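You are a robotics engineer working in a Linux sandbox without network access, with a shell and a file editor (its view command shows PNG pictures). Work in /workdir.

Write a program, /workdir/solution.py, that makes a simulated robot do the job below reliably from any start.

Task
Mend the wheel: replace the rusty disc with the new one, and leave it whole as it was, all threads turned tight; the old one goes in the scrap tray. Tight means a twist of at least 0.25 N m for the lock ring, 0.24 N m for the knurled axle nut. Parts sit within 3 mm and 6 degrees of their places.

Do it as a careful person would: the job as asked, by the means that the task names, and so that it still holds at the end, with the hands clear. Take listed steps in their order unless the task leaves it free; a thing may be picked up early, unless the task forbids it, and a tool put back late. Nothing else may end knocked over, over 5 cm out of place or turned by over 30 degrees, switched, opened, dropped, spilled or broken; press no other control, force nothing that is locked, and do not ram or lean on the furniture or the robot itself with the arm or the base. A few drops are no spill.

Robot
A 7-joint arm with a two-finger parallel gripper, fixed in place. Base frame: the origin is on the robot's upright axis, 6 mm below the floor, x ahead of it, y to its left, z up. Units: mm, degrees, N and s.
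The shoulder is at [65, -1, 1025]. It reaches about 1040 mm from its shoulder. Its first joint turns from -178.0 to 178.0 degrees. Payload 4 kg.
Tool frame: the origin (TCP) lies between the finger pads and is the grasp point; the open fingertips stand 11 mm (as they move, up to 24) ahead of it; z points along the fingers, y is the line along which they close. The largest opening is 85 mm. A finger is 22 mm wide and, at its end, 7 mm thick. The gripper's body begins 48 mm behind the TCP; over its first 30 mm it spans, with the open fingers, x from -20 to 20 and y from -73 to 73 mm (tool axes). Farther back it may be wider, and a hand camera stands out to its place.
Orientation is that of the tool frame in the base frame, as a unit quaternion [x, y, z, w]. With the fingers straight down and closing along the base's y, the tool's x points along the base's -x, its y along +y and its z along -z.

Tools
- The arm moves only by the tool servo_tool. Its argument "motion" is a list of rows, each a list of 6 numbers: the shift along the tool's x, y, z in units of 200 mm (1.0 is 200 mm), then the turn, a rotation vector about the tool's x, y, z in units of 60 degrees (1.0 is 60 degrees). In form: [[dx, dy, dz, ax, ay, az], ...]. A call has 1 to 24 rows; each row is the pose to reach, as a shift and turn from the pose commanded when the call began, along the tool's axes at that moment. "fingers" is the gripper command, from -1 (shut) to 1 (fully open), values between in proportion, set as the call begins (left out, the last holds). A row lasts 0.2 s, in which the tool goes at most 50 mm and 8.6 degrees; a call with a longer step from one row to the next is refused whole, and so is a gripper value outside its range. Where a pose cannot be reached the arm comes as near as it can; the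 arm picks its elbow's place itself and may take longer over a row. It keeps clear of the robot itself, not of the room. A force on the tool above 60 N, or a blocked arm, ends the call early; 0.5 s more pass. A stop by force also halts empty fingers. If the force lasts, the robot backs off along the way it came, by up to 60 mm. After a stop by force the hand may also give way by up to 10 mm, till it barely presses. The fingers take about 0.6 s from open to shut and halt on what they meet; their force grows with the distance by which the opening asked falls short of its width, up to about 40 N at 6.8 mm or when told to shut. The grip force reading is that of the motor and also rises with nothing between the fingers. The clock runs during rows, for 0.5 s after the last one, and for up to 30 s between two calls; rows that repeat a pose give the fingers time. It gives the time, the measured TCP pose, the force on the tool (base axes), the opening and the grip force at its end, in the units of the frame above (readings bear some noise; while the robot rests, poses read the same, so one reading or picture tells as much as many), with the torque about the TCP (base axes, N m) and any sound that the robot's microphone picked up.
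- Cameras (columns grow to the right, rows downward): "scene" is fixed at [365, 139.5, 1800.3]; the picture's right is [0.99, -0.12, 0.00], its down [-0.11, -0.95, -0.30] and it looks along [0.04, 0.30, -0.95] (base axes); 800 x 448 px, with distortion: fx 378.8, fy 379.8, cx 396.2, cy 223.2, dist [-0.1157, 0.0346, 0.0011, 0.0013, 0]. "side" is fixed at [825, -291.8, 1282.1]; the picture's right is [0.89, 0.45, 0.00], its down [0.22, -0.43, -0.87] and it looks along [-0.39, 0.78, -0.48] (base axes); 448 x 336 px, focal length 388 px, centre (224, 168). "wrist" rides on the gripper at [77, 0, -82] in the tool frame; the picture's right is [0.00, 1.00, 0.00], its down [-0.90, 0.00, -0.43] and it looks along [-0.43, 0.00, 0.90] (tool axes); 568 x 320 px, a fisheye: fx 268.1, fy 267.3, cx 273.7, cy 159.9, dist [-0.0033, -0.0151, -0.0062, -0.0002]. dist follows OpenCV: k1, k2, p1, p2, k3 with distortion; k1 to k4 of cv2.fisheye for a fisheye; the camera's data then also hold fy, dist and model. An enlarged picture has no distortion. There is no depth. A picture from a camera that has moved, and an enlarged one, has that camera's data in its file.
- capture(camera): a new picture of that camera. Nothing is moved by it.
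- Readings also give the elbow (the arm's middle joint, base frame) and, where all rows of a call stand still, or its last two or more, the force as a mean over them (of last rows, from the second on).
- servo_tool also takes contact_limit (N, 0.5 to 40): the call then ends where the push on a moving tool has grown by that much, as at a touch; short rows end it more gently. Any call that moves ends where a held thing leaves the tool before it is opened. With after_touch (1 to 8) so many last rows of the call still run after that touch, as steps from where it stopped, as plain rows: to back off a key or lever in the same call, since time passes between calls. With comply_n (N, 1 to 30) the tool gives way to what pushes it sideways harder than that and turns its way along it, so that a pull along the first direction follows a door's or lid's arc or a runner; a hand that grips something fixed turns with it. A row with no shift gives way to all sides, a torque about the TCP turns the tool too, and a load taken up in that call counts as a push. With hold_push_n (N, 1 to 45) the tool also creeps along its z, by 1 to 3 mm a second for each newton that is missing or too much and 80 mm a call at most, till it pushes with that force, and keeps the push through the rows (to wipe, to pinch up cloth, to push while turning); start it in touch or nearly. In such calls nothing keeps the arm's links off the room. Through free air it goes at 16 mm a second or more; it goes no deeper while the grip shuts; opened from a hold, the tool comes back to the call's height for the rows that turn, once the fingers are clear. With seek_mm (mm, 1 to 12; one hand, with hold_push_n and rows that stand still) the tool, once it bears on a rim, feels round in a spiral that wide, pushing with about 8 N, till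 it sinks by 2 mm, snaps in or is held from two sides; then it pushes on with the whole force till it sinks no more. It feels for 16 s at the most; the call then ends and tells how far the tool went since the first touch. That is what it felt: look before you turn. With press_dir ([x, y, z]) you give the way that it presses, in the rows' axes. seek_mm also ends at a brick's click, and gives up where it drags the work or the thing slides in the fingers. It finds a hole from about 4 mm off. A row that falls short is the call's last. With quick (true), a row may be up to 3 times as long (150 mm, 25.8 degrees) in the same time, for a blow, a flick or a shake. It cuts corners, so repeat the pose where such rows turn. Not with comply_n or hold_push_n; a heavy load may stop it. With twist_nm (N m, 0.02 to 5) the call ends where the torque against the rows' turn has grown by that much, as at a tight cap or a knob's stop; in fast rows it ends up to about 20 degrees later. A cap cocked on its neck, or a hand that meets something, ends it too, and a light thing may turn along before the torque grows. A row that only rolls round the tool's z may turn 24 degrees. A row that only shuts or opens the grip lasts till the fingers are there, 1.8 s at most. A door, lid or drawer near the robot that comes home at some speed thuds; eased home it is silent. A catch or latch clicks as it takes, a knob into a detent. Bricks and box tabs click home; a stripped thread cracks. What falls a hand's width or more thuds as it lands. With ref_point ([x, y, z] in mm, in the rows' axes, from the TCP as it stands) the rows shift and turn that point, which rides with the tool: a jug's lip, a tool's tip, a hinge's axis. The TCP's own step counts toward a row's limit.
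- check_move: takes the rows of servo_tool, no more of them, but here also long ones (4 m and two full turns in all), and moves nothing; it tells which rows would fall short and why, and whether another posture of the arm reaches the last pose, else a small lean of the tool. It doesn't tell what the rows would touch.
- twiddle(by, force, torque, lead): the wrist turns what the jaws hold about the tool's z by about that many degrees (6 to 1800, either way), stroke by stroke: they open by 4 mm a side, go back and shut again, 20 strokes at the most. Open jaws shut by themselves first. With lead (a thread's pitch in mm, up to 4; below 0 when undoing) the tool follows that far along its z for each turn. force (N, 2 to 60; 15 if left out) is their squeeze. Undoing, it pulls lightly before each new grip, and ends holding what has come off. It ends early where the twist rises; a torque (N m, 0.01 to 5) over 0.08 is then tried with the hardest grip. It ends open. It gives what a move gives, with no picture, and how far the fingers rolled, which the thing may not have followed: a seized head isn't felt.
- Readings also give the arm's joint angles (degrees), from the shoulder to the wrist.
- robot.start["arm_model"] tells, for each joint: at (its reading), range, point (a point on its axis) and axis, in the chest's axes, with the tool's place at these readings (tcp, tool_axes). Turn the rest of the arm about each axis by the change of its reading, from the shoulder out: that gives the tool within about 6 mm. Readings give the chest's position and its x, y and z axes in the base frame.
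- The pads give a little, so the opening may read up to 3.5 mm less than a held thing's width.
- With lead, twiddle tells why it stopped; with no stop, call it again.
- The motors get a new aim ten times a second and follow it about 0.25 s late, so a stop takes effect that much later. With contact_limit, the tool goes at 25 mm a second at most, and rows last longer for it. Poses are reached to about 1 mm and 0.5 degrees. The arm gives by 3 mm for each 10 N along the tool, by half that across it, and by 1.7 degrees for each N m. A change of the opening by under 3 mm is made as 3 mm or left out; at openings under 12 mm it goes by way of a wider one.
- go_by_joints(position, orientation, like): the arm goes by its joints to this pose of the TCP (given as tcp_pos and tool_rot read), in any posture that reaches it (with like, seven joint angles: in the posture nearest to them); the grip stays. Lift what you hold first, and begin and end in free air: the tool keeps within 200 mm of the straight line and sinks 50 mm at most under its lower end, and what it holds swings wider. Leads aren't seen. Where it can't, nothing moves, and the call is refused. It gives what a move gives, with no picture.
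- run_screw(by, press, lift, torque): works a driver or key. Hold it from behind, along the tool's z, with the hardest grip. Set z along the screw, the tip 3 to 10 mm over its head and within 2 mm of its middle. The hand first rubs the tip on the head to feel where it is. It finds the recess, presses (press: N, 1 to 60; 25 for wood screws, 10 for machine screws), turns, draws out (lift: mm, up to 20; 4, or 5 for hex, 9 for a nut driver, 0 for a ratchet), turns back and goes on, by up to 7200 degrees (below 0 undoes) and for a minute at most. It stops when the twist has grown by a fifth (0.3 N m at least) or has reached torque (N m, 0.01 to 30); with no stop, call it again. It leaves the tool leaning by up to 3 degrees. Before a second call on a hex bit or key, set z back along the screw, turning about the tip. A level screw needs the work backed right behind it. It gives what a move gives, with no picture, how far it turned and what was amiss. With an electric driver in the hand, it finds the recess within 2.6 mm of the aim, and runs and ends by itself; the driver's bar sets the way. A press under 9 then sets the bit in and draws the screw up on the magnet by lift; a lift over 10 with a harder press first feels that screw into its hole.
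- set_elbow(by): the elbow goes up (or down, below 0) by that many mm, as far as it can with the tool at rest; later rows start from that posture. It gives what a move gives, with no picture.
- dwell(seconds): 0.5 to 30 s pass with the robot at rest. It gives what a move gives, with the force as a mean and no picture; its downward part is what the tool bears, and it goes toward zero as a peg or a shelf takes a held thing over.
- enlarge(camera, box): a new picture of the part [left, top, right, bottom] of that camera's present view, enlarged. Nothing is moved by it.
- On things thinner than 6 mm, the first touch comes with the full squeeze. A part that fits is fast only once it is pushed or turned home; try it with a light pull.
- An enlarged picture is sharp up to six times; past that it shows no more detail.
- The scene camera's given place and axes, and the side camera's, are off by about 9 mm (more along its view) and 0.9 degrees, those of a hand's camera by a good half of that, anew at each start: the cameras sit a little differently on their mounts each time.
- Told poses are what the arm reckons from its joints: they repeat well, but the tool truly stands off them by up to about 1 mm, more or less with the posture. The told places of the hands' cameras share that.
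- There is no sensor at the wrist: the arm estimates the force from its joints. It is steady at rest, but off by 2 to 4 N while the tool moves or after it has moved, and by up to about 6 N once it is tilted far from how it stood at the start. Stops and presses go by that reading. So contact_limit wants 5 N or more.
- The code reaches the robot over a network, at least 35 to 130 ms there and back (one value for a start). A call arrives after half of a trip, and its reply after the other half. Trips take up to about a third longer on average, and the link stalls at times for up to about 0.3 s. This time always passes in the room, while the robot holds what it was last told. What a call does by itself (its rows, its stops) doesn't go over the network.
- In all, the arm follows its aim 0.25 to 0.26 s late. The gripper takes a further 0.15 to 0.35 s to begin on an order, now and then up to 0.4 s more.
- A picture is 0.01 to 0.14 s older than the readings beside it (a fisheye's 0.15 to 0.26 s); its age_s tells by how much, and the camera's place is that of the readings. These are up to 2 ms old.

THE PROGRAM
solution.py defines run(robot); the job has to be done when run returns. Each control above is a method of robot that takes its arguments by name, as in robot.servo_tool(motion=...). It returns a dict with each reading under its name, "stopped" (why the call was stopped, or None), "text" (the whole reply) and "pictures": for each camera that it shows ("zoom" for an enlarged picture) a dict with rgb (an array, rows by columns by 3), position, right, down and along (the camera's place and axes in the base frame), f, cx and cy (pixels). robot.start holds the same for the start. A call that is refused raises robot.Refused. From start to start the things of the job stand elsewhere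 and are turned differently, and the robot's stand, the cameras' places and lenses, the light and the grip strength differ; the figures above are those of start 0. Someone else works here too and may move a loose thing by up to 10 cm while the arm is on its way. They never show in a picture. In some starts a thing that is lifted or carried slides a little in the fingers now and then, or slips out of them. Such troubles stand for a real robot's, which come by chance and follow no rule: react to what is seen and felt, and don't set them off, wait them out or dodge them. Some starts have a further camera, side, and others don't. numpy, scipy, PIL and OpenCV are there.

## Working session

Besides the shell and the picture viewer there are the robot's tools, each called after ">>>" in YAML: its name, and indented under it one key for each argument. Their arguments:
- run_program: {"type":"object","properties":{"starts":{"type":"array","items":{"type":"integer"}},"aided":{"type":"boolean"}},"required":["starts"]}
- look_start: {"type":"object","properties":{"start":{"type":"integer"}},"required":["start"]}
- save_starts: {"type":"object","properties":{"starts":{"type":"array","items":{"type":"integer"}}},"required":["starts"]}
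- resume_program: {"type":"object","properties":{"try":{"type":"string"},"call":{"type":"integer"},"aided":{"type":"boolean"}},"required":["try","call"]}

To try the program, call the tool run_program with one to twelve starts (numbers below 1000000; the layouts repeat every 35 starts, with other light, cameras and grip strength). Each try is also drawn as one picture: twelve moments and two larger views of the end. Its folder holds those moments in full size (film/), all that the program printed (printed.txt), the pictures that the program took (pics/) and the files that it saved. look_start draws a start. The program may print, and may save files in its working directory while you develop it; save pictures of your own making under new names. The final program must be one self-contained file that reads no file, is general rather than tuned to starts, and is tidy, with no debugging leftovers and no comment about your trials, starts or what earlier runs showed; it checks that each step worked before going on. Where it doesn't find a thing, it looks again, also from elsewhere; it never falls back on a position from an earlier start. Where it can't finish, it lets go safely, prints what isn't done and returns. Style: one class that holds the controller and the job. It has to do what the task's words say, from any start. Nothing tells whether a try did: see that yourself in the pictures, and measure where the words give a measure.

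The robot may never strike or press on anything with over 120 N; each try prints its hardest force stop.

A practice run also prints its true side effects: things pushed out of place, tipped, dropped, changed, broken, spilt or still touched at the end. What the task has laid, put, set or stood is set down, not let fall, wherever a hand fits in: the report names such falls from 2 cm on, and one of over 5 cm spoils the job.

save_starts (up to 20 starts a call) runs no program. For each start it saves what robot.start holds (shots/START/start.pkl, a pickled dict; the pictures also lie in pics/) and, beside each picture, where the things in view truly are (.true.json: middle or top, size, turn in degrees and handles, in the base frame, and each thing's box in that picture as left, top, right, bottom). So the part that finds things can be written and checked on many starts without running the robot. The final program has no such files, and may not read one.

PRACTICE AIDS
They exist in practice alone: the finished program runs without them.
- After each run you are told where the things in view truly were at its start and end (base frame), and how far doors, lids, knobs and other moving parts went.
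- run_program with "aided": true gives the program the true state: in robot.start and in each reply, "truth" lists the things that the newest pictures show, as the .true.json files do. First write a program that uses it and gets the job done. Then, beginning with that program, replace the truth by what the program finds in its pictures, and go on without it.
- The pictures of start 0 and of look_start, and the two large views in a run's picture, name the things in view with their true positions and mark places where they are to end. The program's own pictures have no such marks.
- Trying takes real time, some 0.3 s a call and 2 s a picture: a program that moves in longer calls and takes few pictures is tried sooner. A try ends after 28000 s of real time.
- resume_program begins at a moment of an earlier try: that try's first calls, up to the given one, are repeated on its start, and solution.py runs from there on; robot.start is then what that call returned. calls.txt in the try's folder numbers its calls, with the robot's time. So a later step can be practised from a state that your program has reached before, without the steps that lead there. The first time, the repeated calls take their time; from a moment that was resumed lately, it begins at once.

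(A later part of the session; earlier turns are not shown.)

```bash
cd /workdir; tail -22 runs/017_start8/log.txt | grep -i "spacer\|#" | cut -c1-200; grep -h "== again" runs/017*/log.txt | awk '{print}' | sed 's/  */ /g' | cut -c1-60 | sort | awk 'NR%6==0'; for s in 1 2 3 4 5 7 8 9 10 11 12 13; do echo $s $(grep "== level" runs/017_start$s/log.txt | awk '{k=$3$4; if ($3=="spacer") {k=$3; v=$4; f=$5} else {v=$5; f=$6}; if (k!=p) {printf "%s(%s) | %s %s..", lv, lf, k, v; lf=f}; p=k; lv=v; if (f<lf) lf=f} END {print lv}') z0 $(grep "== level" runs/017_start$s/log.txt | head -1 | sed 's/.*\[//; s/\].*//') $(grep "'rear scooter" runs/017_start$s/log.txt | sed "s/.*centre': //; s/, 'size.*foot_top_z'://; s/}//"); done
```

```text
  #132 picture 35 scene
  #133 picture 36 wrist
  #135 picture 37 scene
  #136 picture 38 wrist
  #137 216s [382.3, 586.9, 863.0] y105.8 [ 0.2 -0.1] F [-0.4, 0.5, 0.2] Tz 0.09 g 28.1 0.1 {'fingers': -0.34}
   {'name': 'axle spacer', 'centre': [505.0, 482.0, 916.0], 'size': [29.0, 29.0, 24.0], 'yaw': -27.0, 'tilt': 0, 'foot_top_z': [904.0, 928.0]}
== again axle nut 0.86 [-0.14 0.04 0.64] 0.635195049205322
== again axle nut 0.88 [ 0.17 -0.11 -0.17] 0.804304649937421
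== again axle nut 0.9 [ 0.32 -0.05 -0.47] 0.2570020176806338
== again lock ring 0.83 [ 0.14 -0. 0.17] 1.090725334301169
== again lock ring 0.87 [-0.07 0.16 -0.29] 0.795956390967717
== again lock ring 0.9 [ 0.19 -0.17 -0.16] 0.755684733301791
== again lock ring 0.95 [0.32 0.25 0.07] 0.829189960286044
== again new disc 0.94 [-2.25 -4.07 0.47] -0.469691257503427
== again new disc 0.95 [ 0.4 -0.01 0.21] 0.00999697340432703
== again new disc 0.96 [-5.43 -5.23 0.91] -0.196601728946689
== again rusty disc 0.85 [ 0.15 0.11 -2.8 ] 3.78783938338176
== again rusty disc 0.92 [-0.24 0.05 -2.44] 3.94817969357109
== again scrap tray 0.77 [-9.28 2.17 1.75] 1.555457385208910
== again scrap tray 1.0 [ 5.2 -2.96 -1.15] 0.349331237683372
== again spacer 0.83 [ 0.03 -0.01 0.18] 0.1989510388926874
== again spacer 0.85 [-0.12 -0.11 -0.14] -0.1390633922147799
== again spacer 0.88 [-0.07 0.11 -0.22] -0.2153883156829579
1 () | axlenut 117.54..125.84(0.88) | spacer 93.21..93.44(0.87) | lockring 80.28..82.46(0.87) | rustydisc 66.76..66.92(0.88) | newdisc 66.83..66.83(0.97) | lockring 82.52..79.53(0.87) | spacer 93.38..93.38(0.94) | axlenut 126.4..117.35 z0 390.36 536.04 746.68 [392.0, 536.0, 818.0] [746.0, 889.0]
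2 () | axlenut 118.12..126.26(0.88) | spacer 93.39..93.43(0.83) | lockring 79.49..81.98(0.87) | rustydisc 66.91..67.17(0.93) | newdisc 67.21..67.21(0.96) | lockring 82.81..79.55(0.87) | spacer 93.29..93.29(0.91) | axlenut 126.55..117.53 z0 467.13 484.83 733.28 [467.0, 485.0, 804.0] [733.0, 876.0]
3 () | axlenut 117.62..125.78(0.87) | spacer 93.2..93.63(0.84) | lockring 79.6..81.9(0.84) | rustydisc 66.89..66.85 z0 556.3 264.28 747.08 [557.0, 264.0, 818.0] [746.0, 889.0]
4 () | axlenut 120.32..126.17(0.86) | spacer 93.28..93.31(0.83) | lockring 79.77..82.81(0.83) | rustydisc 66.77..67.03 z0 495.58 351.96 742.88 [495.0, 353.0, 814.0] [742.0, 885.0]
5 () | axlenut 119.09..126.41(0.87) | spacer 93.41..93.28(0.82) | lockring 79.88..82.17(0.83) | rustydisc 67.15..67.03(0.88) | newdisc 67.0..67.0(0.94) | lockring 82.5..79.38(0.88) | spacer 93.54..93.54(0.9) | axlenut 126.22..117.69 z0 417.68 476.1 744.28 [418.0, 476.0, 815.0] [744.0, 887.0]
7 () | axlenut 119.17..126.25(0.85) | spacer 93.27..93.23(0.79) | lockring 79.26..82.35(0.81) | rustydisc 66.9..66.72(0.88) | newdisc 66.97..66.97(0.94) | lockring 82.12..78.99(0.8) | spacer 93.3..93.3(0.88) | axlenut 126.23..117.22 z0 424.55 405.8 736.28 [424.0, 405.0, 808.0] [736.0, 879.0]
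8 () | axlenut 119.46..126.79(0.87) | spacer 93.4..93.5 z0 506.14 481.38 749.68 [506.0, 482.0, 820.0] [749.0, 892.0]
9 () | axlenut 118.37..125.37(0.88) | spacer 93.34..93.44(0.8) | lockring 79.76..81.91(0.81) | rustydisc 66.96..67.01(0.91) | newdisc 67.12..67.12(0.95) | lockring 82.29..79.12(0.86) | spacer 93.48..93.48(0.85) | axlenut 126.53..117.54 z0 500.57 396.19 741.88 [500.0, 396.0, 813.0] [742.0, 885.0]
10 () | axlenut 118.92..125.79(0.85) | spacer 93.35..93.11(0.78) | lockring 79.62..82.37(0.85) | rustydisc 66.68..66.85 z0 567.68 286.41 738.28 [567.0, 287.0, 809.0] [738.0, 881.0]
11 () | axlenut 117.99..125.07(0.89) | spacer 93.09..93.36(0.84) | lockring 79.36..81.81(0.84) | rustydisc 66.87..67.01 z0 426.58 446.06 732.48 [427.0, 445.0, 804.0] [732.0, 875.0]
12 () | axlenut 119.71..125.29(0.86) | spacer 93.58..93.16(0.82) | lockring 80.08..81.68(0.85) | rustydisc 66.92..66.94 z0 401.54 522.43 743.48 [402.0, 522.0, 814.0] [743.0, 886.0]
13 () | axlenut 120.52..125.83(0.89) | spacer 93.34..93.23(0.84) | lockring 79.99..82.72 z0 575.49 373.48 739.58 [576.0, 373.0, 810.0] [739.0, 882.0]
```

View /workdir/runs/017_start8/film.png

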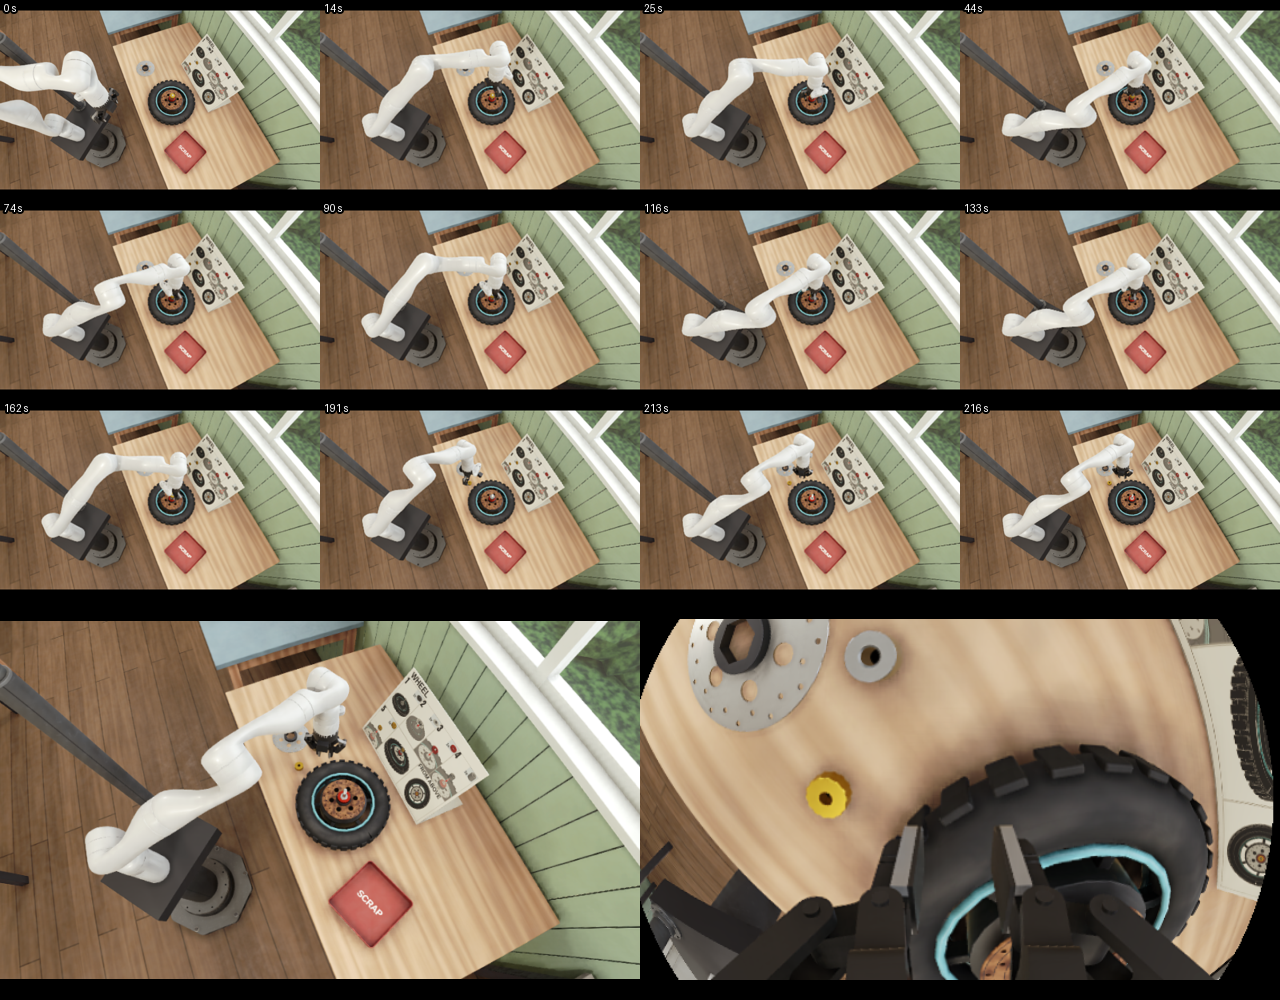

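```bash
cd /workdir; for s in 1 2 3 4 5 7 8 9 10 11 12 13; do echo $s gaps $(grep "== gap" runs/017_start$s/log.txt | awk '{printf "%.1f ", $NF}') hold $(grep "== hold after" runs/017_start$s/log.txt | sed 's/.*\[//; s/\]//' | awk '{printf "(%.1f %.1f %.0f) ", $1,$3,$4}'); done; grep -B12 -A2 "left the tool" runs/016_start0/printed.txt | cut -c1-140 | tail -9; grep -B4 -A1 "left the tool" runs/01[0-4]_start0/printed.txt runs/00*_start0/printed.txt | cut -c1-190 | head -30; tail -12 runs/016_start0/calls.txt | cut -c1-200
```

```text
1 gaps 0.8 0.6 0.8 -0.8 -0.6 hold (-0.1 25.1 0) (0.5 25.0 0) (1.0 25.2 -0) (0.5 25.5 0)
2 gaps 0.4 0.4 0.7 -8.8 hold (-0.1 26.2 0) (-0.8 26.4 3) (0.5 24.3 0) (0.4 25.4 -0) (0.1 26.0 0)
3 gaps 0.6 0.6 0.3 -4.3 hold (0.9 24.0 0) (0.8 24.1 1) (0.5 23.9 2) (0.1 24.1 3)
4 gaps 0.7 0.3 0.7 hold
5 gaps 0.6 0.1 0.3 -2.6 hold (0.3 24.2 0) (0.5 25.4 0) (0.9 25.7 -0) (-0.0 24.9 0)
7 gaps -0.0 -0.0 0.4 -2.0 hold (-0.7 25.0 0) (-0.7 24.5 0) (-0.7 24.8 0) (-0.1 24.0 0) (0.0 25.5 0) (0.2 25.6 -0)
8 gaps 0.7 hold
9 gaps 0.6 0.1 0.3 16.5 -4.3 -0.8 hold (0.0 24.7 0) (-0.3 24.6 0) (-0.2 26.1 -0) (-0.1 25.8 0)
10 gaps 0.1 0.4 -2.4 -2.2 hold
11 gaps 5.0 0.4 0.0 -2.5 hold
12 gaps 0.7 -0.6 0.2 21.0 18.3 18.0 18.2 hold
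13 gaps 1.2 -0.9 hold
  #197 339s [437.5, 534.6, 842.8] y54.8 tilt [ 0.1 -0.1] j7 -11.4 F [0.5, -0.5, 0.5] Tz -0.03 g 64.5 0.1 
  #198 340s [437.0, 535.0, 843.0] y54.8 tilt [-0.1 -0.1] j7 -11.4 F [0.1, -0.1, -0.2] Tz -0.04 g 49.7 39.6 {'fingers': -1.0}
  #199 343s [437.1, 535.3, 850.3] y54.8 tilt [-0.1 -0.1] j7 -11.2 F [0.1, -0.1, -3.5] Tz -0.03 g 49.7 39.5 {'contact_limit': 14}
  #200 344s [437.0, 535.0, 931.3] y54.8 tilt [-0.  -0.2] j7 -8.9 F [-0.7, 0.2, -3.4] Tz -0.03 g 49.7 39.6 
  #201 346s [472.9, 353.6, 925.4] y11.2 tilt [-0.2  0.1] j7 -39.4 F [0.2, -0.3, -1.5] Tz 0.0 g 25.9 2.5 
      | heard: thud
      | stopped in row 7: the held thing left the tool; the commanded pose is now the measured one
Trying again: the rusty disc slipped out of the fingers.
  #202 347s [473.3, 353.5, 925.7] y11.3 tilt [-0.1  0.1] j7 -39.4 F [0.0, 0.0, -1.2] Tz -0.05 g 40.0 0.0 {'fingers': -0.06}
runs/011_start0/printed.txt-go t 448.8 p [199.7, 655.7, 777.4] yaw 55.5 tilt 0.3 0.0 j7 -18.7 F [0.3, -0.2, -0.9] T [0.06, 0.17, -0.07] g 44.3 0.0 stop None
runs/011_start0/printed.txt-grip0 t 450.1 p [199.7, 655.4, 777.3] yaw 55.5 tilt 0.3 0.0 j7 -18.6 F [0.9, -0.6, -1.4] T [0.09, 0.28, -0.05] g 29.7 39.9 stop None
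runs/011_start0/printed.txt-      | mean force: [0.5, -0.49, -1.2]
runs/011_start0/printed.txt-go t 451.6 p [199.4, 654.9, 935.8] yaw 55.5 tilt 0.3 0.0 j7 -19.5 F [1.2, 0.6, -3.1] T [-0.12, 0.3, -0.04] g 29.7 40.6 stop None
runs/011_start0/printed.txt:go t 452.9 p [318.4, 593.7, 935.6] yaw 55.5 tilt 0.2 0.1 j7 -7.6 F [0.1, 0.1, -2.6] T [0.04, 0.24, -0.05] g 0.0 31.9 stop stopped in row 4: the held thing left th
runs/011_start0/printed.txt-      | heard: thud
runs/011_start0/printed.txt:      | stopped in row 4: the held thing left the tool; the commanded pose is now the measured one
runs/011_start0/printed.txt-go t 458.3 p [393.5, 556.1, 891.1] yaw 55.5 tilt 0.3 0.0 j7 0.0 F [-1.2, 0.7, -1.2] T [-0.08, -0.01, -0.03] g 0.0 32.2 stop None
--
runs/011_start0/printed.txt-      | stops so far: 1
runs/011_start0/printed.txt-grip0 t 515.4 p [447.3, 526.5, 861.9] yaw -140.7 tilt -1.1 1.8 j7 144.0 F [-14.0, -18.4, 22.6] T [0.87, 0.77, -0.09] g 8.9 35.8 stop None
runs/011_start0/printed.txt-      | mean force: [-14.4, -17.15, 15.12]
runs/011_start0/printed.txt-      | stops so far: 1
runs/011_start0/printed.txt:roll t 517.2 p [446.2, 539.6, 863.3] yaw 159.7 tilt 0.5 1.1 j7 99.3 F [0.5, -2.1, 0.4] T [0.13, 0.05, 0.0] g 0.0 31.9 stop stopped in row 3: the held thing left t
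runs/011_start0/printed.txt-      | stops so far: 1
runs/011_start0/printed.txt:      | stopped in row 3: the held thing left the tool; the commanded pose is now the measured one
runs/011_start0/printed.txt-   TRUE knurled axle nut {'centre': [371.0, 553.0, 801.0], 'yaw': -173.0, 'tilt': 130, 'foot_top_z': [785.0, 817.0]}
198 340.4 s servo_tool
199 342.6 s servo_tool
200 343.9 s servo_tool
201 345.8 s servo_tool
202 347.2 s servo_tool
203 347.4 s capture
204 347.5 s capture
205 349.1 s dwell
206 349.2 s capture
207 349.3 s capture
208 350.9 s dwell
209 352.2 s servo_tool
```

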